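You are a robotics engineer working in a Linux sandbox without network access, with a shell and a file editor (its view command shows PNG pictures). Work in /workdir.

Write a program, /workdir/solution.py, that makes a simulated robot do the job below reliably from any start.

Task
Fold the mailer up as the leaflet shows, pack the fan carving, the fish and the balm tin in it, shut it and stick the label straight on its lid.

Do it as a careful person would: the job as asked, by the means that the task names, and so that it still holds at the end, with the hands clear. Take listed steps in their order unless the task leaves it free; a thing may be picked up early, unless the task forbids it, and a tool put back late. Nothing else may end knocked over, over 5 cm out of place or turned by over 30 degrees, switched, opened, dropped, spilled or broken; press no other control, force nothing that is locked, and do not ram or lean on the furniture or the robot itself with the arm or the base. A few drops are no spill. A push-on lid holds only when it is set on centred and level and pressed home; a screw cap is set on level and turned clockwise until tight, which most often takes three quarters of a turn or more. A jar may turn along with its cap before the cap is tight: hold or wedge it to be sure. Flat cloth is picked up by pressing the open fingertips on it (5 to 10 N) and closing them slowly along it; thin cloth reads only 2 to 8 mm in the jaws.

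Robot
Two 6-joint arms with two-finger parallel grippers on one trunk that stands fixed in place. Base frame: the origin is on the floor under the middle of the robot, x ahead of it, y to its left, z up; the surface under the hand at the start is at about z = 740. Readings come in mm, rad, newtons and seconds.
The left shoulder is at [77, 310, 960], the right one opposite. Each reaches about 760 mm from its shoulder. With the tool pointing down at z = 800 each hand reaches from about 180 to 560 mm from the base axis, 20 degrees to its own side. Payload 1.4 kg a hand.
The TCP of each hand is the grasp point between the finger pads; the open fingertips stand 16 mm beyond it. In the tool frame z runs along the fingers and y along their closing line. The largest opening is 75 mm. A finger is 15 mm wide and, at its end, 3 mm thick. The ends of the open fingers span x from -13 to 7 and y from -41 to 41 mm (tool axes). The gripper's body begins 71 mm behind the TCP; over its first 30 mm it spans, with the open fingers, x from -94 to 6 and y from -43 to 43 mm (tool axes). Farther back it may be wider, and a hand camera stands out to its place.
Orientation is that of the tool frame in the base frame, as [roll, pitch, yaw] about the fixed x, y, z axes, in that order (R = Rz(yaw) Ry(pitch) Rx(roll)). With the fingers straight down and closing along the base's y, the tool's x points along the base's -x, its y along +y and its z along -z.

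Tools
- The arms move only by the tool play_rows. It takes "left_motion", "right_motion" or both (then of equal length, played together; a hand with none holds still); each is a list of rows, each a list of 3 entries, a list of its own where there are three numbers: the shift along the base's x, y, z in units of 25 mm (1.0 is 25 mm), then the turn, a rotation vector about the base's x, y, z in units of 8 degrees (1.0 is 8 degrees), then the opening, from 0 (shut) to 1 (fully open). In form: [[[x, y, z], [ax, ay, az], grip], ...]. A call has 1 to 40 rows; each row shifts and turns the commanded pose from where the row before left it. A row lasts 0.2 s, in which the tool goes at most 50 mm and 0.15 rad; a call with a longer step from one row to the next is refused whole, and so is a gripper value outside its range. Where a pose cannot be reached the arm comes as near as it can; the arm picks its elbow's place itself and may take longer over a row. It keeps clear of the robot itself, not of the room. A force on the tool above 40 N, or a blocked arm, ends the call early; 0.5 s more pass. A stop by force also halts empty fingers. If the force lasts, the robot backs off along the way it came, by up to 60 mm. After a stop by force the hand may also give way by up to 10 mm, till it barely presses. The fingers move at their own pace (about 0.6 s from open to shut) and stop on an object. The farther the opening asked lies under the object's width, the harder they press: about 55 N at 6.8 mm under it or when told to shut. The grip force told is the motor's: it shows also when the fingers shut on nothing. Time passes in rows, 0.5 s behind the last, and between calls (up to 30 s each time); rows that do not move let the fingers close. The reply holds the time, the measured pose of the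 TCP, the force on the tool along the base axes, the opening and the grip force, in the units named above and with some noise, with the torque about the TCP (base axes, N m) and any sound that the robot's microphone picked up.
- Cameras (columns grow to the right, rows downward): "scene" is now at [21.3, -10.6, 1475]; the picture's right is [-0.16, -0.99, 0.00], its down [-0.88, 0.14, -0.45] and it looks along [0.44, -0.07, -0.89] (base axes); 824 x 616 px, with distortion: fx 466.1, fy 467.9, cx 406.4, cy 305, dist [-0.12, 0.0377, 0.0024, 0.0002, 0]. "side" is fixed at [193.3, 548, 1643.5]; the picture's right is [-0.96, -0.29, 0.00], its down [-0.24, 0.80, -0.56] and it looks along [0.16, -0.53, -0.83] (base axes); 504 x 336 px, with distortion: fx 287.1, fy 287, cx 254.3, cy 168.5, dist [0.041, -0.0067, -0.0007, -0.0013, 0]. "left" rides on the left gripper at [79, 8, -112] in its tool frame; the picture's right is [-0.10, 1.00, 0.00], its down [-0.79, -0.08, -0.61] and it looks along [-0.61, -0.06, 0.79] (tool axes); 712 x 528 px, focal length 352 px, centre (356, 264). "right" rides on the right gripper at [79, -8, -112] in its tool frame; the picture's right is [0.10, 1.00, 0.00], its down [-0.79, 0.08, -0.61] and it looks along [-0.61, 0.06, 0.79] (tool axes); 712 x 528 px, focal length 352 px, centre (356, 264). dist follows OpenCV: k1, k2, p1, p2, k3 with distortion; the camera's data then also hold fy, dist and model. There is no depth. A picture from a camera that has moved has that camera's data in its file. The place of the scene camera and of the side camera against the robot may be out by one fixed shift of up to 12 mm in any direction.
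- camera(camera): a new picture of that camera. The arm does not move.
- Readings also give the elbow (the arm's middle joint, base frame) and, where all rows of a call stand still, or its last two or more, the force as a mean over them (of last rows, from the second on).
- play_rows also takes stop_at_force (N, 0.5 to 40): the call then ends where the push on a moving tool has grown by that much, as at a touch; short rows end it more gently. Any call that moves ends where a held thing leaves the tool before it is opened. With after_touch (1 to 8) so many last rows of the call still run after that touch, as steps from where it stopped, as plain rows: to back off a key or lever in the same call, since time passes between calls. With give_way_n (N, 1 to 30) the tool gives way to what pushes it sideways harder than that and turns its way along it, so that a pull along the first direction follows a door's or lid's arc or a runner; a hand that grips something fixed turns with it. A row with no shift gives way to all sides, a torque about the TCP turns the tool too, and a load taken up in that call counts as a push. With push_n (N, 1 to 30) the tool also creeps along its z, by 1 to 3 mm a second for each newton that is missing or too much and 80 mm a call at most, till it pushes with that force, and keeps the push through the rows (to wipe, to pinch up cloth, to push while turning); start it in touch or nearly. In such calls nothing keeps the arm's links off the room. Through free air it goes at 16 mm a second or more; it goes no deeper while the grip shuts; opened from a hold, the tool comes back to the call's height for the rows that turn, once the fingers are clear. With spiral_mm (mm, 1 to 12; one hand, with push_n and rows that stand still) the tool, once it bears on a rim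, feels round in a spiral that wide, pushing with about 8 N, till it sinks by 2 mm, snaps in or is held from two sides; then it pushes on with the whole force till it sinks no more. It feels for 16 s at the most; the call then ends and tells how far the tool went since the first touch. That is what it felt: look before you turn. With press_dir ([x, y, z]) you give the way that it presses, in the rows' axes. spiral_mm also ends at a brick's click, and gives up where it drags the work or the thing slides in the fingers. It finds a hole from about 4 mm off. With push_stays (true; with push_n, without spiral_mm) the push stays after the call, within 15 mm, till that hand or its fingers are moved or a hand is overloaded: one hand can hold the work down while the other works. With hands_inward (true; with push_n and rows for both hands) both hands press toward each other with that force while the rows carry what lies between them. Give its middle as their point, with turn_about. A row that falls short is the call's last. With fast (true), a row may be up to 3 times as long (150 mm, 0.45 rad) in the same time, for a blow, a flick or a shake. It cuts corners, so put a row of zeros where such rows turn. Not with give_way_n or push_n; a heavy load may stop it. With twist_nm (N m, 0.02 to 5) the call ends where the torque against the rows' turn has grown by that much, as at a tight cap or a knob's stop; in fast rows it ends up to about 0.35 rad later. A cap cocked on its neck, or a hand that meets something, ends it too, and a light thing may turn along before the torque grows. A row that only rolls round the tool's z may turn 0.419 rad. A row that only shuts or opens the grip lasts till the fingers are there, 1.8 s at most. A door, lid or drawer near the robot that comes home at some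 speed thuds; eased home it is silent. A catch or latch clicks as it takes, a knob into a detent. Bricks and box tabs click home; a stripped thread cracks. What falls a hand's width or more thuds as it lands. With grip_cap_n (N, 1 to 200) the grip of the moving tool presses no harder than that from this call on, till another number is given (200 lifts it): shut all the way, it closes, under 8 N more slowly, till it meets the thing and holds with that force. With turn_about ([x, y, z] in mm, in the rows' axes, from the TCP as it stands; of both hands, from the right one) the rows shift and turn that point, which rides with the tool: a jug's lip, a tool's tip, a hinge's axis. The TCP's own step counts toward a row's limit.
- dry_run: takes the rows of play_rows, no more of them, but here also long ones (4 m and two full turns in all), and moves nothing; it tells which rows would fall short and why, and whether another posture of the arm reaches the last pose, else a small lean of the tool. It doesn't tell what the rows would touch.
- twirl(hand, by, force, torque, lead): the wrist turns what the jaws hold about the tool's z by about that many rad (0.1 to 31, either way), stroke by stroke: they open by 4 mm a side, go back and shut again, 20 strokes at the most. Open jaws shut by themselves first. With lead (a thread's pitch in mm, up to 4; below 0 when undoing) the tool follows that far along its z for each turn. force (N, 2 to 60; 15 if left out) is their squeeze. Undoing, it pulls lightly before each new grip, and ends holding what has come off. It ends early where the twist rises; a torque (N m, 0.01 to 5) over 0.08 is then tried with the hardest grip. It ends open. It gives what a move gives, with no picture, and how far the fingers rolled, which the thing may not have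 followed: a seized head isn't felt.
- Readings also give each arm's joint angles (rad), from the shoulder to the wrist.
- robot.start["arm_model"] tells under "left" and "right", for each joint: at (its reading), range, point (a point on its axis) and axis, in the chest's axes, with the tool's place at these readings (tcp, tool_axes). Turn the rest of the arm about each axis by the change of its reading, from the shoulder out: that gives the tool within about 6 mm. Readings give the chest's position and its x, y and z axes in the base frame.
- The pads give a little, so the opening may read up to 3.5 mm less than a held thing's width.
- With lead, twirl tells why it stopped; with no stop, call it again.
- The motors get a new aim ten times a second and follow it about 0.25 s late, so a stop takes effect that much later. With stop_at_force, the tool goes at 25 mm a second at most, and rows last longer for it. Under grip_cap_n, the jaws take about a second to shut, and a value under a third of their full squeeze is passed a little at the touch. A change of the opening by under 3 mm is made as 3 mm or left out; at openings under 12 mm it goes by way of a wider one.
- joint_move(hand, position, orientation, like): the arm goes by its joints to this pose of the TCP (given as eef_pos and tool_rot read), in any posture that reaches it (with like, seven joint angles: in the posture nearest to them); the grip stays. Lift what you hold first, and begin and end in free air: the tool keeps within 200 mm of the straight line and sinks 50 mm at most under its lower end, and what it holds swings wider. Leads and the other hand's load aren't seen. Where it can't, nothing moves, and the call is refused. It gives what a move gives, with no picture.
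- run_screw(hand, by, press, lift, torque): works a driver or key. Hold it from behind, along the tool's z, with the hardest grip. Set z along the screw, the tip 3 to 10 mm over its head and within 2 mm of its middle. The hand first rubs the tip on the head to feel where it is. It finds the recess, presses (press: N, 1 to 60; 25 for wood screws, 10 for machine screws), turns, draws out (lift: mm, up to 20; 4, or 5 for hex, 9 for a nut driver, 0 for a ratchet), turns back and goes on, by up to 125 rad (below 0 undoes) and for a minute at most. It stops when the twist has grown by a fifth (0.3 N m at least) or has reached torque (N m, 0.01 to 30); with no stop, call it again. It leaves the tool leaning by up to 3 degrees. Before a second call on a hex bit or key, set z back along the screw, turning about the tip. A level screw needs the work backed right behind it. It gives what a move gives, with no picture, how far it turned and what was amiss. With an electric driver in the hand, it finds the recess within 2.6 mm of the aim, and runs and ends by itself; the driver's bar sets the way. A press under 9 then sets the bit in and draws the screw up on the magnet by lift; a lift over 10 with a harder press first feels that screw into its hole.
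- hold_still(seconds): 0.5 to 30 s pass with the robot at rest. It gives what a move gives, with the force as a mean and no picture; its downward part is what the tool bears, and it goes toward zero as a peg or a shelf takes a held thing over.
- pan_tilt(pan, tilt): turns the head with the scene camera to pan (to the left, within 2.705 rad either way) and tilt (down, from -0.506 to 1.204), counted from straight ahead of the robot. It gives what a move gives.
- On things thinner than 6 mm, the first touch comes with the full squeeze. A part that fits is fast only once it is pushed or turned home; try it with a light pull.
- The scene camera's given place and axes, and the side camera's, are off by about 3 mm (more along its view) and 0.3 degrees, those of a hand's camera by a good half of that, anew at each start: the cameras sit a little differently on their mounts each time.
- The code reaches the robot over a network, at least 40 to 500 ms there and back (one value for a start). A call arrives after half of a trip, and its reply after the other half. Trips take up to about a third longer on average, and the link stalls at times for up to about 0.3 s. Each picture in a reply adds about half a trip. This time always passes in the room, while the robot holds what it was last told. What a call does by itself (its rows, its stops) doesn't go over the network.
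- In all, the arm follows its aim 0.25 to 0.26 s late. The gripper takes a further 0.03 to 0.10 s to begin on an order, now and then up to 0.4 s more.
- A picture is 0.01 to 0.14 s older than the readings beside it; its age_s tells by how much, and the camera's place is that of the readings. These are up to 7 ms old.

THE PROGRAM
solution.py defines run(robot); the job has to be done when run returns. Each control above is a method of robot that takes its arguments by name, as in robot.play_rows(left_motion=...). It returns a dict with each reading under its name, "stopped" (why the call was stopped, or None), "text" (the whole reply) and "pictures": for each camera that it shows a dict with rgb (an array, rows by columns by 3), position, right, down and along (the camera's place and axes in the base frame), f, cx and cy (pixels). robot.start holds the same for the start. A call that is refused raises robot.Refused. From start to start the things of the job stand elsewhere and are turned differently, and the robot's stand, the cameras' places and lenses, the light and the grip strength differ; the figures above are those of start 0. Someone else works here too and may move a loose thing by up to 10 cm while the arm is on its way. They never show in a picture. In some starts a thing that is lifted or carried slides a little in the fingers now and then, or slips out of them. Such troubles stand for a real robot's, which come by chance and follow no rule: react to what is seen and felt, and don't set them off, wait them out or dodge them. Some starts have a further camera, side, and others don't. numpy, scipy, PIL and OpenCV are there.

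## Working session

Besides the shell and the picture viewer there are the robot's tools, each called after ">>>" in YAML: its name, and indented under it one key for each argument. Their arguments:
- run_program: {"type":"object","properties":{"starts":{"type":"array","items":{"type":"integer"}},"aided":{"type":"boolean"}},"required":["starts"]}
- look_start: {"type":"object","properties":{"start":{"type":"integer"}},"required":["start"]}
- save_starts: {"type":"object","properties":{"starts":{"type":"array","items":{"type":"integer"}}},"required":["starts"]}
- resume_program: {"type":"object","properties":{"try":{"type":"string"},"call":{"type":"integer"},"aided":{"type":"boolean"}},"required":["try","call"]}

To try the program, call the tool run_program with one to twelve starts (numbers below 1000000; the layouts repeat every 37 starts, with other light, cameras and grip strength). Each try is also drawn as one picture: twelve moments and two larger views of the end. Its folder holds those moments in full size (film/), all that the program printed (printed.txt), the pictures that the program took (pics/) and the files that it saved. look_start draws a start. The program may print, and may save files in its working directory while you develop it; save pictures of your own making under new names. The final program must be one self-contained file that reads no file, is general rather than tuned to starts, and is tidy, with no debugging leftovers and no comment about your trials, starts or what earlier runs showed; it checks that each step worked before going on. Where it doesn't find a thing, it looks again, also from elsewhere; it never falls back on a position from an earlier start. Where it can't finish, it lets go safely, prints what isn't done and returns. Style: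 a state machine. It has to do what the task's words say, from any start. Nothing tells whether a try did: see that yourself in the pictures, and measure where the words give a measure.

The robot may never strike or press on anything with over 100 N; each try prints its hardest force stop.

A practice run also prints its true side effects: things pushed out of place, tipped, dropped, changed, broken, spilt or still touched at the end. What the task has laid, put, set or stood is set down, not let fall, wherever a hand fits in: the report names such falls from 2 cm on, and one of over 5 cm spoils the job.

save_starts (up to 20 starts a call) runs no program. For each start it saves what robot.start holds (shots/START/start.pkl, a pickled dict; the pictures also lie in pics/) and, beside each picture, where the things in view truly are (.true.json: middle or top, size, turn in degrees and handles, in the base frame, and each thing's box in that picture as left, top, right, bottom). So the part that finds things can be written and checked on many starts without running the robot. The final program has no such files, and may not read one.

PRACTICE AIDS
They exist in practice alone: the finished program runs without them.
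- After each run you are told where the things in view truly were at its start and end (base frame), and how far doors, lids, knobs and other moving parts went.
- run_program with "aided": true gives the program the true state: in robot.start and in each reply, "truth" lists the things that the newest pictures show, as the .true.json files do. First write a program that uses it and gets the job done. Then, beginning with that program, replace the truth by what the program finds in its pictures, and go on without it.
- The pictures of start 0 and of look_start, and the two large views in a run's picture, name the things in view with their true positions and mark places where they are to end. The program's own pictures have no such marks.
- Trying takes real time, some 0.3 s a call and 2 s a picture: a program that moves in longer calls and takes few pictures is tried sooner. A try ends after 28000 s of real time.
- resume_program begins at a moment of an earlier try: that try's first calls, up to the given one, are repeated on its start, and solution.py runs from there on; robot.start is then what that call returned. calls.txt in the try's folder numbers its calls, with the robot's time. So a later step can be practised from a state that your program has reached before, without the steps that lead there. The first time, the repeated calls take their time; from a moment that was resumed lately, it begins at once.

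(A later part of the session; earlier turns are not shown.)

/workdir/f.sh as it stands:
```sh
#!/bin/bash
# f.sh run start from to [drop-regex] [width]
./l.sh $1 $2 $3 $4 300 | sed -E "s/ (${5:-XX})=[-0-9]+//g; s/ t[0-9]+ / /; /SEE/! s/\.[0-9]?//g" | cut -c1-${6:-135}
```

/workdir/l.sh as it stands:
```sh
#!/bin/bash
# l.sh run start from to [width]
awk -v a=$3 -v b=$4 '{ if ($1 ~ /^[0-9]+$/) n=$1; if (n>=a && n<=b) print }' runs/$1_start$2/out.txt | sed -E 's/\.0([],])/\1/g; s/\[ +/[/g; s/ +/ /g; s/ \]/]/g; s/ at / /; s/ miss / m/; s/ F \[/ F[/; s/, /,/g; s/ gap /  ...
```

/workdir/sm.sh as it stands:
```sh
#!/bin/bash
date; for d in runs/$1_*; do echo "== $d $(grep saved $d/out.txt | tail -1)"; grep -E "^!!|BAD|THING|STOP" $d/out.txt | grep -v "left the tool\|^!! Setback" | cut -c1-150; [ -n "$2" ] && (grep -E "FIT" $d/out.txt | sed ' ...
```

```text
truly, at the end (base frame, mm): mailer middle [334.0, -379.0, 741.0], turned -75.0 degrees; fan carving middle [347.0, -395.0, 751.0], turned 7.0 degrees; mailer inside top [338.0, -378.0, 743.0], turned -75.0 degrees; fish middle [337.0, -335.0, 751.0], turned 7.0 degrees; balm tin middle [370.0, -125.0, 748.0], turned -84.0 degrees; label middle [463.0, -490.0, 815.0], turned -98.0 degrees; mailer left outer wall middle [308.0, -284.0, 778.0], turned to 89.7 degrees (shut 90.0, open 0.0); mailer left front ear middle [277.0, -296.0, 777.0], turned to 89.6 degrees (shut 90.0, open 0.0); mailer left wall top middle [309.0, -287.0, 815.0], turned to 81.8 degrees (shut 90.0, open 0.0); mailer left inner wall middle [310.0, -291.0, 779.0], turned to 97.5 degrees (shut 90.0, open 0.0); mailer left back ear middle [341.0, -279.0, 776.0], turned to 89.7 degrees (shut 90.0, open 0.0); mailer left lid wing middle [361.0, -253.0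, 875.0], turned to 0.8 degrees (shut 90.0, open 0.0); mailer tuck flap middle [390.0, -364.0, 967.0], turned to -0.0 degrees (shut 90.0, open 0.0); mailer right lid wing middle [421.0, -474.0, 875.0], turned to 0.0 degrees (shut 90.0, open 0.0); mailer right wall top middle [359.0, -471.0, 815.0], turned to 88.0 degrees (shut 90.0, open 0.0); mailer lid middle [392.0, -363.0, 874.0], turned to 0.4 degrees (shut 90.0, open 0.0)
truly, parts that move: mailer right outer wall turns from 90 (shut) to 0 (open) degrees: 0 at the start, -0.1 to 90.4 on the way, 89.6 at the end; mailer right back ear turns from 90 (shut) to 0 (open) degrees: 0 at the start, 0 to 172 on the way, 89.6 at the end; mailer right wall top turns from 90 (shut) to 0 (open) degrees: 0 at the start, -0.1 to 89.6 on the way, 88 at the end; mailer back wall turns from 90 (shut) to 0 (open) degrees: -0 at the start, -0 to 92.2 on the way, 90.3 at the end; mailer right inner wall turns from 90 (shut) to 0 (open) degrees: 0 at the start, 0 to 140.5 on the way, 91.3 at the end; mailer right front ear turns from 90 (shut) to 0 (open) degrees: -0 at the start, -0 to 172 on the way, 89.6 at the end; mailer front wall turns from 90 (shut) to 0 (open) degrees: 0 at the start, 0 to 91 on the way, 89.9 at the end; mailer right lid wing turns from 90 (shut) to 0 (open) degrees: 0 at the start, 0 to 0.1 on the way, 0 at the end
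Setback in pack: stopped in row 5 (left hand): the force on the tool passed its limit at 40 N (the readings are from after the stop); the commanded pose is now the measured one
Setback in pack: the side of the box is not between the fingers
Setback in pack: the side of the box is not between the fingers

start 22: the program ran to its end; ended at 636 s after 614 calls; force stops 0; side effects: none; picture: runs/083_start22/film.png
truly, at the start (base frame, mm): mailer middle [362.0, 27.0, 741.0], turned -96.0 degrees; fan carving middle [614.0, 365.0, 757.0], turned -91.0 degrees; mailer inside top [366.0, 27.0, 743.0], turned -96.0 degrees; fish middle [534.0, 368.0, 757.0], turned -91.0 degrees; balm tin middle [454.0, 369.0, 757.0], turned -91.0 degrees; label middle [513.0, -291.0, 815.0], turned -97.0 degrees; mailer right front ear middle [254.0, -85.0, 741.0], turned to -0.0 degrees (shut 90.0, open 0.0); mailer front wall middle [265.0, 37.0, 741.0], turned to 0.0 degrees (shut 90.0, open 0.0); mailer right outer wall middle [349.0, -107.0, 741.0], turned to 0.0 degrees (shut 90.0, open 0.0); mailer right wall top middle [345.0, -147.0, 741.0], turned to 0.0 degrees (shut 90.0, open 0.0); mailer right inner wall middle [341.0, -186.0, 741.0], turned to 0.0 degrees (shut 90.0, open 0.0); mailer right back ear middle [446.0, -104.0, 741.0], turned to 0.0 degrees (shut 90.0, open 0.0); mailer back wall middle [460.0, 17.0, 741.0], turned to -0.0 degrees (shut 90.0, open 0.0); yellow duster middle [358.0, 516.0, 758.0], its own corners [[267.0, 554.0, 741.0], [249.0, 509.0, 741.0], [448.0, 515.0, 741.0], [398.0, 585.0, 743.0]], 31% lying open; mailer left front ear middle [278.0, 159.0, 741.0], turned to -0.0 degrees (shut 90.0, open 0.0); mailer left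 outer wall middle [376.0, 162.0, 741.0], turned to 0.0 degrees (shut 90.0, open 0.0)
truly, at the end (base frame, mm): mailer middle [351.0, 49.0, 741.0], turned -91.0 degrees; fan carving middle [700.0, 359.0, 748.0], turned -74.0 degrees; mailer inside top [355.0, 49.0, 743.0], turned -91.0 degrees; fish middle [535.0, 368.0, 757.0], turned -91.0 degrees; balm tin middle [455.0, 369.0, 757.0], turned -91.0 degrees; label middle [513.0, -291.0, 815.0], turned -97.0 degrees; order board middle [535.0, 367.0, 744.0], turned -91.0 degrees; blue duster middle [583.0, 524.0, 755.0], its own corners [[560.0, 517.0, 746.0], [515.0, 492.0, 741.0], [694.0, 496.0, 741.0], [690.0, 620.0, 741.0]], 35% lying open; mailer left lid wing middle [417.0, 162.0, 875.0], turned to 0.1 degrees (shut 90.0, open 0.0); yellow duster middle [358.0, 516.0, 758.0], its own corners [[267.0, 554.0, 741.0], [249.0, 509.0, 741.0], [448.0, 515.0, 741.0], [398.0, 585.0, 743.0]], 31% lying open; label feeder middle [551.0, -296.0, 777.0], turned -97.0 degrees; mailer left back ear middle [387.0, 144.0, 777.0], turned to 89.6 degrees (shut 90.0, open 0.0); mailer leaflet middle [847.0, 58.0, 873.0], turned -74.0 degrees; mailer left outer wall middle [354.0, 148.0, 778.0], turned to 89.6 degrees (shut 90.0, open 0.0); mailer left wall top middle [353.0, 145.0, 815.0], turned to 85.4 degrees (shut 90.0, open 0.0); mailer left inner wall middle [353.0, 141.0, 779.0], turned to 94.0 degrees (shut 90.0, open 0.0)
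truly, parts that move: mailer right front ear turns from 90 (shut) to 0 (open) degrees: -0 at the start, -0 to 172 on the way, 89.6 at the end; mailer front wall turns from 90 (shut) to 0 (open) degrees: 0 at the start, 0 to 90 on the way, 89.8 at the end; mailer right outer wall turns from 90 (shut) to 0 (open) degrees: 0 at the start, 0 to 90.4 on the way, 89.6 at the end; mailer right wall top turns from 90 (shut) to 0 (open) degrees: 0 at the start, 0 to 89.8 on the way, 88.7 at the end; mailer right inner wall turns from 90 (shut) to 0 (open) degrees: 0 at the start, 0 to 139.5 on the way, 90.7 at the end; mailer right back ear turns from 90 (shut) to 0 (open) degrees: 0 at the start, 0 to 172 on the way, 89.6 at the end; mailer back wall turns from 90 (shut) to 0 (open) degrees: -0 at the start, -0 to 92.2 on the way, 89.6 at the end; mailer left front ear turns from 90 (shut) to 0 (open) degrees: -0 at the start, -0 to 172 on the way, 89.6 at the end
Setback in pack: the fan carving is not between the fingers
Setback in pack: the fan carving is not between the fingers
Setback in pack: the fan carving is not between the fingers

start 23: the program ran to its end; ended at 900 s after 845 calls; force stops 0; side effects: none; picture: runs/083_start23/film.png
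truly, at the start (base frame, mm): mailer middle [305.0, -23.0, 741.0], turned -93.0 degrees; fan carving middle [521.0, 282.0, 757.0], turned -100.0 degrees; mailer inside top [309.0, -23.0, 743.0], turned -93.0 degrees; fish middle [442.0, 296.0, 757.0], turned -100.0 degrees; balm tin middle [363.0, 309.0, 757.0], turned -100.0 degrees; label middle [410.0, -311.0, 815.0], turned -89.0 degrees; mailer left inner wall middle [317.0, 191.0, 741.0], turned to 0.0 degrees (shut 90.0, open 0.0); mailer front wall middle [207.0, -18.0, 741.0], turned to 0.0 degrees (shut 90.0, open 0.0); mailer left wall top middle [314.0, 152.0, 741.0], turned to 0.0 degrees (shut 90.0, open 0.0); mailer left outer wall middle [312.0, 112.0, 741.0], turned to 0.0 degrees (shut 90.0, open 0.0); mailer right front ear middle [202.0, -140.0, 741.0], turned to -0.0 degrees (shut 90.0, open 0.0); mailer right outer wall middle [298.0, -158.0, 741.0], turned to 0.0 degrees (shut 90.0, open 0.0); order board middle [442.0, 295.0, 744.0], turned -100.0 degrees; mailer back wall middle [403.0, -28.0, 741.0], turned to -0.0 degrees (shut 90.0, open 0.0); mailer left front ear middle [215.0, 105.0, 741.0], turned to -0.0 degrees (shut 90.0, open 0.0); mailer left back ear middle [408.0, 94.0, 741.0], turned to 0.0 degrees (shut 90.0, open 0.0)
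truly, at the end (base frame, mm): mailer middle [330.0, 27.0, 741.0], turned -94.0 degrees; fan carving middle [341.0, -4.0, 751.0], turned -11.0 degrees; mailer inside top [334.0, 26.0, 743.0], turned -94.0 degrees; fish middle [335.0, 39.0, 751.0], turned 2.0 degrees; balm tin middle [334.0, 79.0, 751.0], turned -105.0 degrees; label middle [410.0, -311.0, 815.0], turned -89.0 degrees; yellow duster middle [258.0, 466.0, 758.0], its own corners [[168.0, 504.0, 741.0], [149.0, 459.0, 741.0], [348.0, 465.0, 741.0], [298.0, 535.0, 743.0]], 31% lying open; blue duster middle [484.0, 474.0, 755.0], its own corners [[460.0, 467.0, 746.0], [415.0, 442.0, 741.0], [594.0, 445.0, 741.0], [590.0, 570.0, 741.0]], 35% lying open; label feeder middle [448.0, -310.0, 777.0], turned -89.0 degrees; order board middle [442.0, 295.0, 744.0], turned -100.0 degrees; mailer left wall top middle [337.0, 122.0, 815.0], turned to 83.7 degrees (shut 90.0, open 0.0); green t-shirt middle [608.0, -510.0, 784.0], its own corners (two of the hem, then the upper outer ends) [[600.0, -416.0, 743.0], [627.0, -520.0, 742.0], [479.0, -429.0, 752.0], [667.0, -441.0, 741.0]], the middle of its top edge [576.0, -620.0, 744.0], 12% lying open; mailer left front ear middle [303.0, 124.0, 777.0], turned to 89.6 degrees (shut 90.0, open 0.0); mailer left outer wall middle [338.0, 125.0, 778.0], turned to 89.7 degrees (shut 90.0, open 0.0); mailer left inner wall middle [337.0, 118.0, 779.0], turned to 95.7 degrees (shut 90.0, open 0.0); mailer left lid wing middle [335.0, 106.0, 795.0], turned to 105.4 degrees (shut 90.0, open 0.0)
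truly, parts that move: mailer left inner wall turns from 90 (shut) to 0 (open) degrees: 0 at the start, 0 to 141 on the way, 95.7 at the end; mailer front wall turns from 90 (shut) to 0 (open) degrees: 0 at the start, 0 to 90.3 on the way, 89.4 at the end; mailer left wall top turns from 90 (shut) to 0 (open) degrees: 0 at the start, -1.7 to 91.2 on the way, 83.7 at the end; mailer left outer wall turns from 90 (shut) to 0 (open) degrees: 0 at the start, 0 to 90.4 on the way, 89.7 at the end; mailer right front ear turns from 90 (shut) to 0 (open) degrees: -0 at the start, -0 to 172 on the way, 89.6 at the end; mailer right outer wall turns from 90 (shut) to 0 (open) degrees: 0 at the start, 0 to 90.4 on the way, 89.6 at the end; mailer back wall turns from 90 (shut) to 0 (open) degrees: -0 at the start, -0 to 91.1 on the way, 90.5 at the end; mailer left front ear turns from 90 (shut) to 0 (open) degrees: -0 at the start, -0 to 172 on the way, 89.6 at the end
Setback in pack: stopped in row 4 (left hand): the held thing left the tool; the commanded pose is now the measured one
Setback in shut_lid: the lid does not stay shut
Setback in shut_lid: the lid does not stay shut

start 26: the program ran to its end; ended at 653 s after 606 calls; force stops 1, the hardest at 40 N; side effects: none; picture: runs/083_start26/film.png
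truly, at the start (base frame, mm): mailer middle [409.0, -119.0, 741.0], turned -100.0 degrees; fan carving middle [625.0, 217.0, 757.0], turned -90.0 degrees; mailer inside top [413.0, -120.0, 743.0], turned -100.0 degrees; fish middle [545.0, 218.0, 757.0], turned -90.0 degrees; balm tin middle [465.0, 216.0, 757.0], turned -90.0 degrees; label middle [510.0, -450.0, 815.0], turned -90.0 degrees; yellow duster middle [358.0, 366.0, 758.0], its own corners [[268.0, 404.0, 741.0], [249.0, 359.0, 741.0], [448.0, 365.0, 741.0], [398.0, 435.0, 743.0]], 31% lying open; mailer front wall middle [313.0, -102.0, 741.0], turned to 0.0 degrees (shut 90.0, open 0.0); mailer right front ear middle [292.0, -222.0, 741.0], turned to -0.0 degrees (shut 90.0, open 0.0); mailer right outer wall middle [384.0, -252.0, 741.0], turned to 0.0 degrees (shut 90.0, open 0.0); mailer right wall top middle [377.0, -291.0, 741.0], turned to 0.0 degrees (shut 90.0, open 0.0); mailer left front ear middle [336.0, 19.0, 741.0], turned to -0.0 degrees (shut 90.0, open 0.0); mailer right inner wall middle [370.0, -330.0, 741.0], turned to 0.0 degrees (shut 90.0, open 0.0); mailer back wall middle [505.0, -137.0, 741.0], turned to -0.0 degrees (shut 90.0, open 0.0); mailer right back ear middle [482.0, -257.0, 741.0], turned to 0.0 degrees (shut 90.0, open 0.0); mailer left outer wall middle [433.0, 14.0, 741.0], turned to 0.0 degrees (shut 90.0, open 0.0)
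truly, at the end (base frame, mm): mailer middle [346.0, -99.0, 741.0], turned -90.0 degrees; fan carving middle [607.0, 119.0, 753.0], turned -121.0 degrees; mailer inside top [350.0, -99.0, 743.0], turned -90.0 degrees; fish middle [545.0, 217.0, 757.0], turned -90.0 degrees; balm tin middle [465.0, 216.0, 757.0], turned -90.0 degrees; label middle [510.0, -450.0, 815.0], turned -90.0 degrees; order board middle [545.0, 216.0, 744.0], turned -90.0 degrees; blue duster middle [584.0, 374.0, 755.0], its own corners [[560.0, 367.0, 746.0], [515.0, 342.0, 741.0], [694.0, 345.0, 741.0], [690.0, 470.0, 741.0]], 35% lying open; mailer right lid wing middle [408.0, -213.0, 875.0], turned to 0.1 degrees (shut 90.0, open 0.0); mailer left lid wing middle [409.0, 15.0, 875.0], turned to 0.1 degrees (shut 90.0, open 0.0); mailer right wall top middle [345.0, -194.0, 815.0], turned to 89.4 degrees (shut 90.0, open 0.0); mailer right outer wall middle [345.0, -197.0, 778.0], turned to 89.6 degrees (shut 90.0, open 0.0); mailer right front ear middle [311.0, -193.0, 777.0], turned to 90.0 degrees (shut 90.0, open 0.0); label feeder middle [548.0, -450.0, 777.0], turned -90.0 degrees; mailer right inner wall middle [345.0, -190.0, 779.0], turned to 90.0 degrees (shut 90.0, open 0.0); mailer left back ear middle [380.0, -4.0, 777.0], turned to 89.6 degrees (shut 90.0, open 0.0)
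truly, parts that move: mailer front wall turns from 90 (shut) to 0 (open) degrees: 0 at the start, 0 to 90.7 on the way, 89.9 at the end; mailer right front ear turns from 90 (shut) to 0 (open) degrees: -0 at the start, -0 to 172 on the way, 90 at the end; mailer right outer wall turns from 90 (shut) to 0 (open) degrees: 0 at the start, 0 to 90.4 on the way, 89.6 at the end; mailer right wall top turns from 90 (shut) to 0 (open) degrees: 0 at the start, 0 to 90.6 on the way, 89.4 at the end; mailer left front ear turns from 90 (shut) to 0 (open) degrees: -0 at the start, -0 to 172 on the way, 89.6 at the end; mailer right inner wall turns from 90 (shut) to 0 (open) degrees: 0 at the start, 0 to 140.2 on the way, 90 at the end; mailer back wall turns from 90 (shut) to 0 (open) degrees: -0 at the start, -0 to 92.2 on the way, 89.4 at the end; mailer right back ear turns from 90 (shut) to 0 (open) degrees: 0 at the start, 0 to 172 on the way, 89.9 at the end
Setback in square_blank: stopped in row 7 (right hand): the force on the tool passed its limit at 40 N (the readings are from after the stop); the commanded pose is now the measured one
Setback in pack: the fan carving is not between the fingers
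Setback in pack: the fan carving is not between the fingers

start 31: the program ran to its end; ended at 764 s after 689 calls; force stops 1, the hardest at 40 N; side effects: none; picture: runs/083_start31/film.png
truly, at the start (base frame, mm): mailer middle [352.0, -120.0, 741.0], turned -100.0 degrees; fan carving middle [600.0, 215.0, 757.0], turned -90.0 degrees; mailer inside top [356.0, -121.0, 743.0], turned -100.0 degrees; fish middle [520.0, 216.0, 757.0], turned -90.0 degrees; balm tin middle [440.0, 215.0, 757.0], turned -90.0 degrees; label middle [510.0, -446.0, 815.0], turned -95.0 degrees; mailer front wall middle [256.0, -103.0, 741.0], turned to 0.0 degrees (shut 90.0, open 0.0); yellow duster middle [358.0, 366.0, 758.0], its own corners [[268.0, 404.0, 741.0], [249.0, 359.0, 741.0], [448.0, 365.0, 741.0], [398.0, 435.0, 743.0]], 31% lying open; mailer right front ear middle [235.0, -224.0, 741.0], turned to -0.0 degrees (shut 90.0, open 0.0); mailer right outer wall middle [328.0, -253.0, 741.0], turned to 0.0 degrees (shut 90.0, open 0.0); mailer back wall middle [449.0, -138.0, 741.0], turned to -0.0 degrees (shut 90.0, open 0.0); mailer right wall top middle [321.0, -292.0, 741.0], turned to 0.0 degrees (shut 90.0, open 0.0); mailer left front ear middle [279.0, 17.0, 741.0], turned to -0.0 degrees (shut 90.0, open 0.0); mailer right back ear middle [426.0, -258.0, 741.0], turned to 0.0 degrees (shut 90.0, open 0.0); mailer left outer wall middle [376.0, 13.0, 741.0], turned to 0.0 degrees (shut 90.0, open 0.0); mailer right inner wall middle [314.0, -331.0, 741.0], turned to 0.0 degrees (shut 90.0, open 0.0)
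truly, at the end (base frame, mm): mailer middle [287.0, -400.0, 741.0], turned -46.0 degrees; fan carving middle [315.0, -411.0, 751.0], turned 38.0 degrees; mailer inside top [290.0, -397.0, 743.0], turned -46.0 degrees; fish middle [257.0, -352.0, 751.0], turned 37.0 degrees; balm tin middle [352.0, -111.0, 748.0], turned -87.0 degrees; label middle [510.0, -446.0, 815.0], turned -95.0 degrees; mailer left back ear middle [245.0, -309.0, 776.0], turned to 89.6 degrees (shut 90.0, open 0.0); mailer tuck flap middle [326.0, -363.0, 967.0], turned to -0.2 degrees (shut 90.0, open 0.0); mailer left lid wing middle [246.0, -281.0, 874.0], turned to 8.1 degrees (shut 90.0, open 0.0); mailer left outer wall middle [219.0, -330.0, 778.0], turned to 89.7 degrees (shut 90.0, open 0.0); mailer left inner wall middle [224.0, -335.0, 780.0], turned to 101.5 degrees (shut 90.0, open 0.0); mailer left wall top middle [221.0, -332.0, 815.0], turned to 77.8 degrees (shut 90.0, open 0.0); mailer lid middle [329.0, -360.0, 874.0], turned to 1.5 degrees (shut 90.0, open 0.0); mailer right lid wing middle [409.0, -442.0, 874.0], turned to 0.0 degrees (shut 90.0, open 0.0); mailer left front ear middle [197.0, -356.0, 777.0], turned to 89.7 degrees (shut 90.0, open 0.0); mailer right wall top middle [354.0, -468.0, 815.0], turned to 89.6 degrees (shut 90.0, open 0.0)
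truly, parts that move: mailer front wall turns from 90 (shut) to 0 (open) degrees: 0 at the start, 0 to 90.9 on the way, 89.9 at the end; mailer right front ear turns from 90 (shut) to 0 (open) degrees: -0 at the start, -0 to 172 on the way, 89.6 at the end; mailer right outer wall turns from 90 (shut) to 0 (open) degrees: 0 at the start, 0 to 90.4 on the way, 89.6 at the end; mailer back wall turns from 90 (shut) to 0 (open) degrees: -0 at the start, -0 to 92.2 on the way, 90 at the end; mailer right wall top turns from 90 (shut) to 0 (open) degrees: 0 at the start, 0 to 90.6 on the way, 89.6 at the end; mailer left front ear turns from 90 (shut) to 0 (open) degrees: -0 at the start, -0 to 172 on the way, 89.7 at the end; mailer right back ear turns from 90 (shut) to 0 (open) degrees: 0 at the start, 0 to 172 on the way, 89.6 at the end; mailer left outer wall turns from 90 (shut) to 0 (open) degrees: 0 at the start, -0.1 to 90.4 on the way, 89.7 at the end
Setback in pack: stopped in row 5 (left hand): the force on the tool passed its limit at 40 N (the readings are from after the stop); the commanded pose is now the measured one
Setback in pack: the side of the box is not between the fingers
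Setback in pack: the side of the box is not between the fingers

start 0: the program ran to its end; ended at 906 s after 680 calls; force stops 1, the hardest at 40 N; side effects: none; picture: runs/083_start0/film.png
truly, at the start (base frame, mm): mailer middle [294.0, -123.0, 741.0], turned -89.0 degrees; fan carving middle [550.0, 215.0, 757.0], turned -90.0 degrees; mailer inside top [298.0, -123.0, 743.0], turned -89.0 degrees; fish middle [470.0, 216.0, 757.0], turned -90.0 degrees; balm tin middle [390.0, 215.0, 757.0], turned -90.0 degrees; label middle [463.0, -449.0, 815.0], turned -93.0 degrees; yellow duster middle [308.0, 366.0, 758.0], its own corners [[218.0, 404.0, 741.0], [199.0, 359.0, 741.0], [398.0, 365.0, 741.0], [348.0, 435.0, 743.0]], 31% lying open; mailer right back ear middle [392.0, -245.0, 741.0], turned to 0.0 degrees (shut 90.0, open 0.0); mailer right outer wall middle [295.0, -258.0, 741.0], turned to 0.0 degrees (shut 90.0, open 0.0); mailer back wall middle [392.0, -122.0, 741.0], turned to -0.0 degrees (shut 90.0, open 0.0); mailer right wall top middle [296.0, -298.0, 741.0], turned to 0.0 degrees (shut 90.0, open 0.0); mailer right inner wall middle [296.0, -337.0, 741.0], turned to 0.0 degrees (shut 90.0, open 0.0); mailer right front ear middle [198.0, -246.0, 741.0], turned to -0.0 degrees (shut 90.0, open 0.0); mailer right lid wing middle [490.0, -236.0, 741.0], turned to 0.0 degrees (shut 90.0, open 0.0); mailer front wall middle [196.0, -124.0, 741.0], turned to 0.0 degrees (shut 90.0, open 0.0); mailer lid middle [488.0, -121.0, 741.0], turned to -0.0 degrees (shut 90.0, open 0.0)
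truly, at the end (base frame, mm): mailer middle [313.0, -362.0, 741.0], turned -81.0 degrees; fan carving middle [327.0, -378.0, 751.0], turned 5.0 degrees; mailer inside top [317.0, -361.0, 743.0], turned -81.0 degrees; fish middle [317.0, -315.0, 751.0], turned -1.0 degrees; balm tin middle [380.0, -121.0, 748.0], turned -82.0 degrees; label middle [463.0, -449.0, 815.0], turned -93.0 degrees; mailer left front ear middle [265.0, -273.0, 777.0], turned to 89.6 degrees (shut 90.0, open 0.0); mailer left outer wall middle [298.0, -264.0, 778.0], turned to 89.6 degrees (shut 90.0, open 0.0); mailer left inner wall middle [299.0, -271.0, 779.0], turned to 94.5 degrees (shut 90.0, open 0.0); mailer left wall top middle [298.0, -268.0, 815.0], turned to 84.9 degrees (shut 90.0, open 0.0); mailer left back ear middle [331.0, -263.0, 777.0], turned to 89.6 degrees (shut 90.0, open 0.0); mailer right lid wing middle [389.0, -466.0, 875.0], turned to 0.1 degrees (shut 90.0, open 0.0); mailer tuck flap middle [370.0, -353.0, 967.0], turned to 0.3 degrees (shut 90.0, open 0.0); mailer right wall top middle [327.0, -456.0, 815.0], turned to 82.4 degrees (shut 90.0, open 0.0); mailer left lid wing middle [354.0, -240.0, 875.0], turned to 1.3 degrees (shut 90.0, open 0.0); mailer lid middle [372.0, -353.0, 874.0], turned to 0.9 degrees (shut 90.0, open 0.0)
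truly, parts that move: mailer right back ear turns from 90 (shut) to 0 (open) degrees: 0 at the start, 0 to 171.7 on the way, 89.6 at the end; mailer right outer wall turns from 90 (shut) to 0 (open) degrees: 0 at the start, 0 to 90.4 on the way, 89.7 at the end; mailer back wall turns from 90 (shut) to 0 (open) degrees: -0 at the start, -0 to 92.2 on the way, 89.9 at the end; mailer right wall top turns from 90 (shut) to 0 (open) degrees: 0 at the start, -1.7 to 83.9 on the way, 82.4 at the end; mailer right inner wall turns from 90 (shut) to 0 (open) degrees: 0 at the start, 0 to 139.8 on the way, 97 at the end; mailer right front ear turns from 90 (shut) to 0 (open) degrees: -0 at the start, -0 to 172 on the way, 89.6 at the end; mailer right lid wing turns from 90 (shut) to 0 (open) degrees: 0 at the start, 0 to 0.1 on the way, 0.1 at the end; mailer front wall turns from 90 (shut) to 0 (open) degrees: 0 at the start, 0 to 89.7 on the way, 89.7 at the end
Setback in pack: stopped in row 5 (left hand): the force on the tool passed its limit at 40 N (the readings are from after the stop); the commanded pose is now the measured one
Setback in pack: the side of the box is not between the fingers
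Setback in pack: the side of the box is not between the fingers

start 21: the program ran to its end; ended at 1086 s after 930 calls; force stops 0; side effects: none; picture: runs/083_start21/film.png
truly, at the start (base frame, mm): mailer middle [262.0, -21.0, 741.0], turned -114.0 degrees; fan carving middle [500.0, 315.0, 757.0], turned -90.0 degrees; mailer inside top [266.0, -23.0, 743.0], turned -114.0 degrees; fish middle [420.0, 316.0, 757.0], turned -90.0 degrees; balm tin middle [340.0, 315.0, 757.0], turned -90.0 degrees; label middle [410.0, -343.0, 815.0], turned -93.0 degrees; mailer back wall middle [352.0, -61.0, 741.0], turned to -0.0 degrees (shut 90.0, open 0.0); mailer front wall middle [173.0, 19.0, 741.0], turned to 0.0 degrees (shut 90.0, open 0.0); mailer right outer wall middle [207.0, -144.0, 741.0], turned to 0.0 degrees (shut 90.0, open 0.0); mailer right back ear middle [300.0, -173.0, 741.0], turned to 0.0 degrees (shut 90.0, open 0.0); mailer left inner wall middle [349.0, 174.0, 741.0], turned to 0.0 degrees (shut 90.0, open 0.0); mailer right front ear middle [124.0, -94.0, 741.0], turned to -0.0 degrees (shut 90.0, open 0.0); mailer left outer wall middle [317.0, 102.0, 741.0], turned to 0.0 degrees (shut 90.0, open 0.0); mailer right wall top middle [191.0, -181.0, 741.0], turned to 0.0 degrees (shut 90.0, open 0.0); mailer left wall top middle [333.0, 138.0, 741.0], turned to 0.0 degrees (shut 90.0, open 0.0); mailer left back ear middle [400.0, 51.0, 741.0], turned to 0.0 degrees (shut 90.0, open 0.0)
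truly, at the end (base frame, mm): mailer middle [348.0, 25.0, 741.0], turned -91.0 degrees; fan carving middle [358.0, -7.0, 751.0], turned -1.0 degrees; mailer inside top [352.0, 25.0, 743.0], turned -91.0 degrees; fish middle [358.0, 37.0, 751.0], turned -2.0 degrees; balm tin middle [351.0, 76.0, 751.0], turned -91.0 degrees; label middle [410.0, -343.0, 815.0], turned -93.0 degrees; yellow duster middle [258.0, 466.0, 758.0], its own corners [[168.0, 504.0, 741.0], [149.0, 459.0, 741.0], [348.0, 465.0, 741.0], [298.0, 535.0, 743.0]], 31% lying open; label feeder middle [448.0, -345.0, 777.0], turned -93.0 degrees; blue duster middle [483.0, 474.0, 755.0], its own corners [[460.0, 467.0, 746.0], [415.0, 442.0, 741.0], [594.0, 446.0, 741.0], [590.0, 570.0, 741.0]], 35% lying open; order board middle [423.0, 316.0, 744.0], turned -90.0 degrees; mailer left wall top middle [350.0, 120.0, 815.0], turned to 79.9 degrees (shut 90.0, open 0.0); green t-shirt middle [608.0, -509.0, 784.0], its own corners (two of the hem, then the upper outer ends) [[600.0, -416.0, 743.0], [627.0, -520.0, 742.0], [479.0, -429.0, 752.0], [667.0, -441.0, 741.0]], the middle of its top edge [576.0, -620.0, 744.0], 12% lying open; mailer left front ear middle [316.0, 120.0, 777.0], turned to 89.6 degrees (shut 90.0, open 0.0); mailer left outer wall middle [350.0, 123.0, 778.0], turned to 89.7 degrees (shut 90.0, open 0.0); mailer left inner wall middle [350.0, 116.0, 780.0], turned to 99.4 degrees (shut 90.0, open 0.0); mailer left lid wing middle [348.0, 107.0, 795.0], turned to 100.9 degrees (shut 90.0, open 0.0)
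truly, parts that move: mailer back wall turns from 90 (shut) to 0 (open) degrees: -0 at the start, -0 to 92.2 on the way, 91 at the end; mailer front wall turns from 90 (shut) to 0 (open) degrees: 0 at the start, 0 to 90 on the way, 89.3 at the end; mailer right outer wall turns from 90 (shut) to 0 (open) degrees: 0 at the start, 0 to 90.4 on the way, 89.6 at the end; mailer right back ear turns from 90 (shut) to 0 (open) degrees: 0 at the start, 0 to 171.1 on the way, 89.6 at the end; mailer left inner wall turns from 90 (shut) to 0 (open) degrees: 0 at the start, 0 to 140.2 on the way, 99.4 at the end; mailer right front ear turns from 90 (shut) to 0 (open) degrees: -0 at the start, -0 to 172 on the way, 89.6 at the end; mailer left outer wall turns from 90 (shut) to 0 (open) degrees: 0 at the start, -0.1 to 90.4 on the way, 89.7 at the end; mailer right wall top turns from 90 (shut) to 0 (open) degrees: 0 at the start, -1.7 to 90.6 on the way, 88.9 at the end
Setback in raise_front: the mailer has moved
Setback in pack: stopped in row 3 (left hand): the held thing left the tool; the commanded pose is now the measured one
Setback in shut_lid: the lid does not stay shut
```

```bash
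cd /workdir && ./sm.sh 083 | cut -c1-130; grep -h "saved" runs/083_start3/out.txt | tail -8
```

```text
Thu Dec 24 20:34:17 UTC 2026
== runs/083_start0 == saved 680 -> recover t906
253 FIT left inner=22/29 BADFIT;
  STOP 640 stopped in row 5 (left hand): the force on the tool passed its limit at 40 N (the readings are from after the stop); th
!! too many
== runs/083_start12 == saved 693 -> recover t835
412 LOC 372 -44 1 moved [-3.8 -0.1] err [ 0.1 -4.1 -0.4] [48] BADLOC
670 LOC 342 -70 2 moved [0. 0.] err [169.9 157.1 -26.7] [8, 13] BADLOC
   THING fan carving [ 12.4 -25.4] yaw 83.8 tilt 0 [743.0, 759.0] 
   THING fish [12.6 41.8] yaw 81.8 tilt 0 [743.0, 760.0] 
   THING balm tin [194.4 203.4] yaw -27.2 tilt 0 [740.0, 756.0] 
693 LOC 178 -124 29 moved [0. 0.] err [  0.5 187.8   0.4] [9, 11] BADLOC
   THING fan carving [ 12.4 -25.4] yaw 83.8 tilt 0 [743.0, 759.0] 
   THING fish [12.6 41.8] yaw 81.8 tilt 0 [743.0, 760.0] 
   THING balm tin [194.4 203.4] yaw -27.2 tilt 0 [740.0, 756.0] 
!! too many
== runs/083_start17 == saved 628 -> recover t699
  STOP 106 stopped in row 1 (right hand): the force on the tool passed its limit at 40 N (the readings are from after the stop); t
!! too many
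== runs/083_start19 == saved 1026 -> recover t1186
  STOP 817 stopped in row 4 (left hand): the force on the tool passed its limit at 43 N (the readings are from after the stop); th
   THING fan carving [  8.3 -26.9] yaw 84.1 tilt 0 [743.0, 759.0] 
   THING fish [12.3 16.1] yaw 82.1 tilt 0 [743.0, 760.0] 
   THING balm tin [-2.8 56.1] yaw -15.9 tilt 0 [743.0, 759.0] 
!! too many
== runs/083_start20 == saved 661 -> recover t904
398 LOC 374 -154 0 moved [-0.2 -2.7] err [ 1.9 -5.5 -1.2] [44] BADLOC
  STOP 621 stopped in row 5 (left hand): the force on the tool passed its limit at 40 N (the readings are from after the stop); th
!! too many
== runs/083_start21 == saved 930 -> recover t1086
445 FIT front=26/12 BADFIT;
   THING fan carving [ 10.8 -30.9] yaw 90.0 tilt 0 [743.0, 759.0] 
   THING fish [ 7.8 13.1] yaw 88.0 tilt 0 [743.0, 760.0] 
   THING balm tin [-1.2 52.1] yaw -0.0 tilt 0 [743.0, 759.0] 
!! too many
== runs/083_start22 == saved 614 -> recover t636
!! too many
== runs/083_start23 == saved 845 -> recover t900
433 LOC 374 2 1 moved [-1.8  0.7] err [ 2.1 -3.4 -0.7] [40] BADLOC
   THING fan carving [  9.4 -26.3] yaw 83.6 tilt 0 [743.0, 759.0] 
   THING fish [-2.  15.6] yaw 86.6 tilt 39 [740.0, 776.0] 
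   THING balm tin [-2.4 52.6] yaw -11.4 tilt 0 [743.0, 759.0] 
!! too many
== runs/083_start26 == saved 606 -> recover t653
  STOP 100 stopped in row 7 (right hand): the force on the tool passed its limit at 40 N (the readings are from after the stop); t
!! too many
== runs/083_start3 == saved 714 -> recover t759
431 LOC 375 -142 2 moved [-3.2 -0.3] err [-0.1 -4.7 -0.8] [44] BADLOC
  STOP 674 stopped in row 5 (left hand): the force on the tool passed its limit at 40 N (the readings are from after the stop); th
!! too many
== runs/083_start31 == saved 689 -> recover t764
  STOP 651 stopped in row 5 (left hand): the force on the tool passed its limit at 40 N (the readings are from after the stop); th
!! too many
== runs/083_start8 == saved 786 -> None t1040
   THING fan carving [  7.1 -27.8] yaw 85.9 tilt 0 [743.0, 759.0] 
   THING fish [ 3.3 25.1] yaw 88.9 tilt 0 [743.0, 760.0] 
   THING balm tin [ 0.9 51.1] yaw -8.1 tilt 24 [740.0, 780.0] 
   THING label [  9.8 -22. ] yaw 0.2 tilt 2 [813.0, 817.0] 
!! The mailer is packed, shut and labelled.
== saved 418 -> lock_left_side t428
== saved 471 -> lock_right_side t495
== saved 542 -> pack t575
== saved 674 -> recover t696
== saved 687 -> pack t711
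== saved 696 -> recover t729
== saved 705 -> pack t742
== saved 714 -> recover t759
```

```bash
cd /workdir && ./f.sh 083 3 545 676 '[LR][a-z]+|F|B' 150 | grep -v "touch_down" | cut -c1-150; cat th.py
```

```text
545 hold_side* l [-25 94 114] m[-0 -0 -0] F[-3 5 -1] p18 g33 | [375,-75,741] -90 0
547 hold_side l [-27 96 40] m[-2 1 -1] F[-0 0 2] p18 g33 | [375,-75,741] -90 0
549 hold_side l [-26 95 40] m[-1 0 -1] F[-0 2 0] p18 g9 | [375,-76,742] -90 0
551 slide_box* l [-25 94 41] m[-0 -0 -0] F[-2 4 0] p18 g9 | [347,-116,742] -90 0
553 leave_side l [-26 94 42] m[-1 -0 0] F[-3 3 -0] p18 g26 | [347,-117,741] -90 0
555 leave_side l [-51 191 123] m[-1 1 -1] F[2 -3 0] p18 g26 | [347,-117,741] -90 0
556 LOC 352 -111 -0 moved [1 -1] err [0 -1 -0] [45] 
558 pack* l [298 450 179] m[-1 0 -0] F[-1 -2 -2] p-0 g26 | [347,-117,741] -90 0
559 SEE fan carving 0.68 556 164 -1 err [-0.8 1.8 2.] 
560 SEE fish 0.65 477 171 -2 err [-0.4 4.4 0.5] 
561 SEE balm tin 0.74 398 171 0 err [1.2 0.7 3.] 
563 hover* l [-1 24 81] m[-1 -0 1] F[-9 0 -0] p-5 g73 | [347,-117,741] -90 0
564 SEE fan carving 0.72 553 167 -3 err [-3.7 5.3 0.] 
566 straddle l [0 0 41] m[0 0 0] F[-6 1 1] p-8 g73 | [347,-117,741] -90 0
567 SEE fan carving 0.47 554 168 -3 err [-2.7 5.8 0.] 
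 NEAR 569 left tray 6 step 2/3 finger
 NEAR 571 left tray -2 step 2/3 finger
 NEAR 573 left tray -3 step 0/1 finger
 NEAR 575 left tray -4 step 0/1 finger
 NEAR 577 left tray -4 step 0/6 finger
577 pick l [1 -1 8] m[1 -1 0] F[7 0 5] p-8 g51 | [347,-117,741] -90 0
 NEAR 579 left tray 7 step 0/5 finger
579 pick l [-4 -0 46] m[-4 -0 -1] F[10 -0 -2] p-9 g51 | [347,-117,741] -90 0
580 LOC 351 -111 -0 moved [-0 0] err [-0 -1 -0] [45] 
582 lay l [-7 -40 99] m[-1 0 1] F[0 0 1] p31 g51 | [342,-136,741] -89 0 L=1
584 lay l [1 -38 98] m[-1 2 0] F[-4 8 -1] p31 g51 | [342,-136,741] -89 0 L=1
586 lay l [-0 -38 27] m[-3 2 0] F[0 -0 1] p31 g51 | [342,-136,741] -89 0 L=1
596 lay l [1 -42 7] m[-1 -1 2] F[-1 -2 8] p31 g60 | [343,-136,741] -89 0
598 lay l [-9 250 98] m[-1 0 -1] F[2 -1 -0] p31 g60 | [343,-136,741] -89 0
600 hover* l [-0 25 80] m[-0 0 -0] F[-4 -0 0] p-1 g60 | [343,-136,741] -89 0
601 SEE fish 0.39 472 173 -2 err [-5.4 6.4 1.5] 
603 straddle l [1 -12 41] m[1 -1 0] F[-0 0 1] p-1 g60 | [343,-136,741] -89 0
604 SEE fish 0.24 472 171 -2 err [-5.3 3.9 0.5] 
 NEAR 606 left tray 11 step 2/3 finger
 NEAR 608 left tray 2 step 2/3 finger
 NEAR 610 left tray 1 step 0/1 finger
 NEAR 612 left tray -0 step 0/1 finger
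 NEAR 614 left tray -2 step 0/1 finger
 NEAR 616 left tray -3 step 0/1 finger
 NEAR 618 left tray -4 step 0/1 finger
 NEAR 620 left tray -4 step 0/1 finger
 NEAR 622 left tray -1 step 0/6 finger
622 pick l [-1 -12 7] m[-1 -1 0] F[-0 -0 -1] p-1 g32 | [343,-136,741] -89 0
 NEAR 624 left tray 9 step 0/4 finger
624 pick l [-1 -10 45] m[-1 0 -1] F[1 -0 -2] p-1 g32 | [343,-136,741] -89 0
625 LOC 345 -131 1 moved [-5 -19] err [-1 -0 -0] [46] 
627 lay l [1 8 99] m[-3 -2 1] F[-3 7 -0] p31 g32 | [334,-158,741] -86 0 L=1
629 lay l [8 10 99] m[-3 -0 1] F[-2 7 0] p31 g32 | [334,-158,741] -86 0
631 lay l [8 11 29] m[-2 0 2] F[-1 -0 1] p31 g32 | [335,-157,741] -86 0
647 lay l [9 9 3] m[-1 -1 2] F[0 -4 7] p31 g42 | [335,-157,741] -86 0
649 lay l [-11 252 99] m[-3 2 -0] F[2 -2 -0] p31 g41 | [335,-157,741] -86 0
651 hover* l [-1 25 79] m[-1 0 -0] F[-4 1 -0] p6 g73 | [335,-157,741] -86 0
652 SEE balm tin 0.37 392 174 0 err [-4.9 3.4 3.] 
654 straddle l [-1 -1 40] m[-1 -1 -1] F[-4 2 0] p6 g73 | [335,-157,741] -86 0
655 SEE balm tin 0.25 392 173 0 err [-4.9 2.4 3.] 
 NEAR 657 left tray 7 step 2/3 finger
 NEAR 659 left tray -1 step 2/3 finger
 NEAR 661 left tray -2 step 0/1 finger
 NEAR 663 left tray -3 step 0/1 finger
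 NEAR 665 left tray -3 step 0/6 finger
665 pick l [-4 1 8] m[-4 1 -0] F[-3 1 4] p5 g48 | [335,-157,741] -86 0
 NEAR 667 left tray 10 step 0/4 finger
667 pick l [-0 -0 47] m[-0 -0 -0] F[0 -0 -3] p6 g48 | [335,-157,741] -86 0
668 LOC 340 -150 3 moved [-6 -19] err [0 0 -0] [42] 
670 lay l [-2 54 101] m[3 -0 3] F[-2 6 1] p7 g48 | [314,-279,741] -81 0 L=2
672 lay l [1 55 101] m[0 0 3] F[-4 7 1] p7 g48 | [314,-279,741] -81 0
 NEAR 674 left card 8 step 1/5 body left wing
 STOP 674 stopped in row 5 (left hand): the force on the tool passed its limit 40 N (the readings are from after the stop); the commanded pose is now 
674 lay l [20 36 79] m[19 -18 -18] F[-3 6 -0] p11 g48 | [314,-292,741] -81 0
!! Setback in pack: stopped in row 5 (left hand): the force on the tool passed its limit 40 N (the readings are from after the stop); the commanded po
== saved 674 -> recover t696
676 let_go l [359 -111 77] m[1 1 3] F[1 -1 10] p12 g48 | [314,-292,742] -81 1
#!/usr/bin/env python3
import pickle,sys
run,st,a,b=sys.argv[1:5];names=sys.argv[5:]
L=pickle.load(open(f'runs/{run}_start{st}/log.pkl','rb'));last={}
for n,k,r in L:
    if int(a)<=n<=int(b) and k!='loc':
        for t in r.get('truth') or []:
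            if any(t['name'].startswith(x) for x in names):
                v=(tuple(int(x) for x in t['centre']),int(t.get('yaw',0)),t.get('tilt'))
                if last.get(t['name'])!=v: print(n,t['name'][:4],*v,end=' ; ');last[t['name']]=v
print()
```

```bash
cd /workdir && for s in 17 22 26 12; do echo == $s; n=$(grep "saved.*-> pack" runs/083_start$s/out.txt | head -1 | cut -d' ' -f3); ./f.sh 083 $s $((n+14)) $((n+45)) '[LR][a-z]+|F|B' 150 | grep -v "NEAR" | sed 's/|.*//' | head -22;  ./th.py 083 $s $n $((n+100)) fan; done
```

```text
== 17
578 LOC 352 -42 -0 moved [2 2] err [0 0 -0] [49] 
580 pack* l [299 450 179] m[-0 0 -1] F[-3 -2 -1] p-0 g26 
581 SEE fan carving 0.65 610 262 -4 err [-1.8 -0.1 1.] 
582 SEE fish 0.67 530 270 -6 err [-0.8 0.7 -1.] 
583 SEE balm tin 0.35 452 274 0 err [1.3 1.2 5.] 
585 hover* l [-5 25 79] m[-5 0 -0] F[-9 -1 0] p9 g74 
586 SEE fan carving 0.54 612 268 -2 err [0.1 5.9 3.] 
588 straddle l [-2 1 41] m[-2 1 0] F[-10 -0 1] p9 g74 
589 SEE fan carving 0.39 612 270 -4 err [0. 8.4 1.5] 
591 touch_down l [-2 1 18] m[-2 1 -0] F[-9 -1 2] p8 g74 
593 touch_down l [0 0 13] m[0 0 2] F[-3 0 1] p9 g74 
 STOP 595 stopped in row 6 (left hand): the held thing left the tool; the commanded pose is now the measured one
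597 pick l [5 0 15] m[5 0 4] F[-6 0 1] p9 g0 
599 pick l [-1 0 48] m[-1 0 -2] F[7 0 -1] p9 g0 
!! Setback in pack: the fan carving is not between the fingers
== saved 599 -> recover t668
601 let_go l [610 269 47] m[-0 1 -1] F[-3 -0 0] p8 g16 
603 let_go l [611 269 149] m[0 1 -0] F[9 0 0] p15 g16 
605 let_go l [609 408 145] m[-1 0 -4] F[9 3 0] p21 g16 
607 recover* l [299 450 179] m[-0 0 -0] F[5 2 0] p-0 g16 
608 FIT
== saved 608 -> pack t680
564 fan  (609, 252, 757) -95 0 ; 595 fan  (626, 215, 757) -81 0 ; 597 fan  (628, 205, 757) -88 0 ; 624 fan  (628, 182, 757) -93 1 ; 626 fan  (632, 160, 754) -97 7 ; 
== 22
541 LOC 350 50 -1 moved [0 0] err [-0 -1 0] [53] 
543 pack* l [301 449 180] m[1 -0 0] F[-3 -3 -0] p0 g25 
544 SEE fan carving 0.74 608 371 0 err [-0.9 0.4 1.] 
545 SEE fish 0.67 530 374 -4 err [0.6 1.1 -3.] 
546 SEE balm tin 0.65 450 373 0 err [1.6 0.8 1.] 
548 hover* l [-2 23 81] m[-2 -1 1] F[-8 -3 0] p16 g73 
549 SEE fan carving 0.71 612 382 -1 err [2.9 11.4 0.] 
551 straddle l [1 -1 42] m[1 -1 1] F[-0 0 0] p16 g73 
552 SEE fan carving 0.51 612 383 -1 err [2.4 12.4 0.] 
554 touch_down l [0 0 19] m[0 0 0] F[-10 -2 0] p15 g73 
556 touch_down l [3 -1 16] m[3 -1 6] F[-0 2 9] p15 g73 
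558 pick l [6 -1 22] m[6 -1 8] F[5 1 7] p16 g0 
560 pick l [-1 -2 49] m[-1 -2 -4] F[1 0 -3] p15 g0 
!! Setback in pack: the fan carving is not between the fingers
== saved 560 -> recover t577
562 let_go l [610 379 47] m[-0 0 -2] F[-9 -2 0] p15 g15 
564 let_go l [610 378 145] m[-0 -0 -5] F[0 0 -2] p20 g15 
566 let_go l [611 448 149] m[0 -1 -0] F[-2 -0 2] p25 g15 
568 recover* l [302 450 178] m[2 0 -1] F[4 1 0] p0 g15 
569 FIT
== saved 569 -> pack t587
570 LOC 350 50 -1 moved [0 0] err [-0 -1 0] [53] 
527 fan  (614, 365, 757) -91 0 ; 558 fan  (644, 360, 757) -82 0 ; 585 fan  (678, 359, 753) -74 11 ; 612 fan  (700, 359, 748) -74 0 ; 
== 26
560 LOC 350 -100 0 moved [0 0] err [0 0 0] [50] 
562 pack* l [298 450 179] m[-1 0 -0] F[-4 -3 -2] p-0 g26 
563 SEE fan carving 0.67 626 216 1 err [-1.2 0.1 1.] 
564 SEE fish 0.66 546 218 -1 err [-0.7 1.5 -1.] 
565 SEE balm tin 0.58 468 216 0 err [0.8 1. 0.] 
567 hover* l [-0 25 80] m[-0 0 0] F[-10 0 0] p14 g74 
568 SEE fan carving 0.71 627 225 1 err [-0.3 8.1 1.] 
570 straddle l [3 1 42] m[3 1 1] F[-9 -0 0] p13 g74 
571 SEE fan carving 0.58 627 226 1 err [0.2 9.6 1.] 
573 touch_down l [0 -0 21] m[0 -0 2] F[0 0 2] p12 g74 
575 touch_down l [0 -0 13] m[0 -0 4] F[-4 1 8] p12 g74 
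577 pick l [-2 -1 12] m[-2 -1 1] F[0 0 0] p11 g0 
579 pick l [-2 -1 47] m[-2 -1 -3] F[8 0 -2] p12 g0 
!! Setback in pack: the fan carving is not between the fingers
== saved 579 -> recover t621
581 let_go l [620 222 43] m[-3 0 -3] F[4 0 0] p11 g16 
583 let_go l [622 223 146] m[-1 0 -3] F[7 0 -0] p17 g16 
585 let_go l [622 361 146] m[-1 -1 -3] F[7 2 -1] p23 g16 
587 recover* l [302 451 177] m[2 1 -2] F[4 1 0] p0 g16 
588 FIT
== saved 588 -> pack t632
589 LOC 350 -100 0 moved [0 0] err [0 0 0] [50] 
546 fan  (625, 217, 757) -90 0 ; 577 fan  (622, 167, 757) -102 0 ; 604 fan  (607, 119, 753) -121 7 ; 
== 12
545 LOC 352 -38 -1 moved [1 6] err [-0 -2 0] [48] 
547 pack* l [297 449 179] m[-2 -0 -0] F[-2 -1 -1] p-0 g26 
548 SEE fan carving 0.66 604 270 2 err [-1.9 1.6 1.5] 
549 SEE fish 0.56 526 274 -1 err [-0.9 3.5 -1.] 
550 SEE balm tin 0.60 446 271 0 err [0.1 0.9 0.] 
552 hover* l [-5 25 74] m[-5 -0 -5] F[6 0 -0] p7 g74 
553 SEE fan carving 0.71 603 279 1 err [-3.6 10.5 1.] 
555 straddle l [0 -0 41] m[0 -0 0] F[-0 0 1] p6 g74 
556 SEE fan carving 0.62 603 283 -1 err [-3.2 14. -1.] 
558 touch_down l [-0 -1 18] m[-0 -1 -0] F[-9 -0 0] p5 g74 
560 touch_down l [1 -0 12] m[1 -0 0] F[-8 -0 1] p5 g74 
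562 pick l [3 -1 10] m[3 -1 -0] F[7 1 4] p6 g50 
564 pick l [-1 -2 48] m[-1 -2 -1] F[10 1 -1] p6 g50 
565 LOC 352 -38 -1 moved [-0 0] err [-0 -2 -0] [48] 
569 lay l [-5 -42 100] m[0 -1 2] F[-2 4 0] p31 g50 
571 lay l [0 -37 97] m[-2 3 -1] F[-3 5 0] p30 g50 
573 lay l [0 -38 25] m[-2 2 -0] F[-1 -0 2] p30 g50 
575 touch_down l [1 -39 15] m[-1 1 -0] F[-1 1 3] p31 g50 
531 fan  (600, 265, 757) -90 0 ; 562 fan  (603, 264, 757) -89 0 ; 564 fan  (597, 263, 794) -89 0 ; 565 fan  (596, 263, 794) -89 0 ; 567 fan  (348, -61, 840) -2 12 ; 569 fan  (349, -83, 841) -2 12 ; 571 fan  (353, -78, 837) -2 11 ; 573 fan  (354, -80, 766) -2 12 ; 575 fan  (356, -81, 756) -2 12 ; 577 fan  (356, -82, 755) -2 9 ; 579 fan  (355, -80, 751) -4 0 ; 610 fan  (351, -104, 751) -2 0 ; 612 fan  (351, -103, 751) -2 0 ; 614 fan  (352, -103, 751) -3 0 ; 
```

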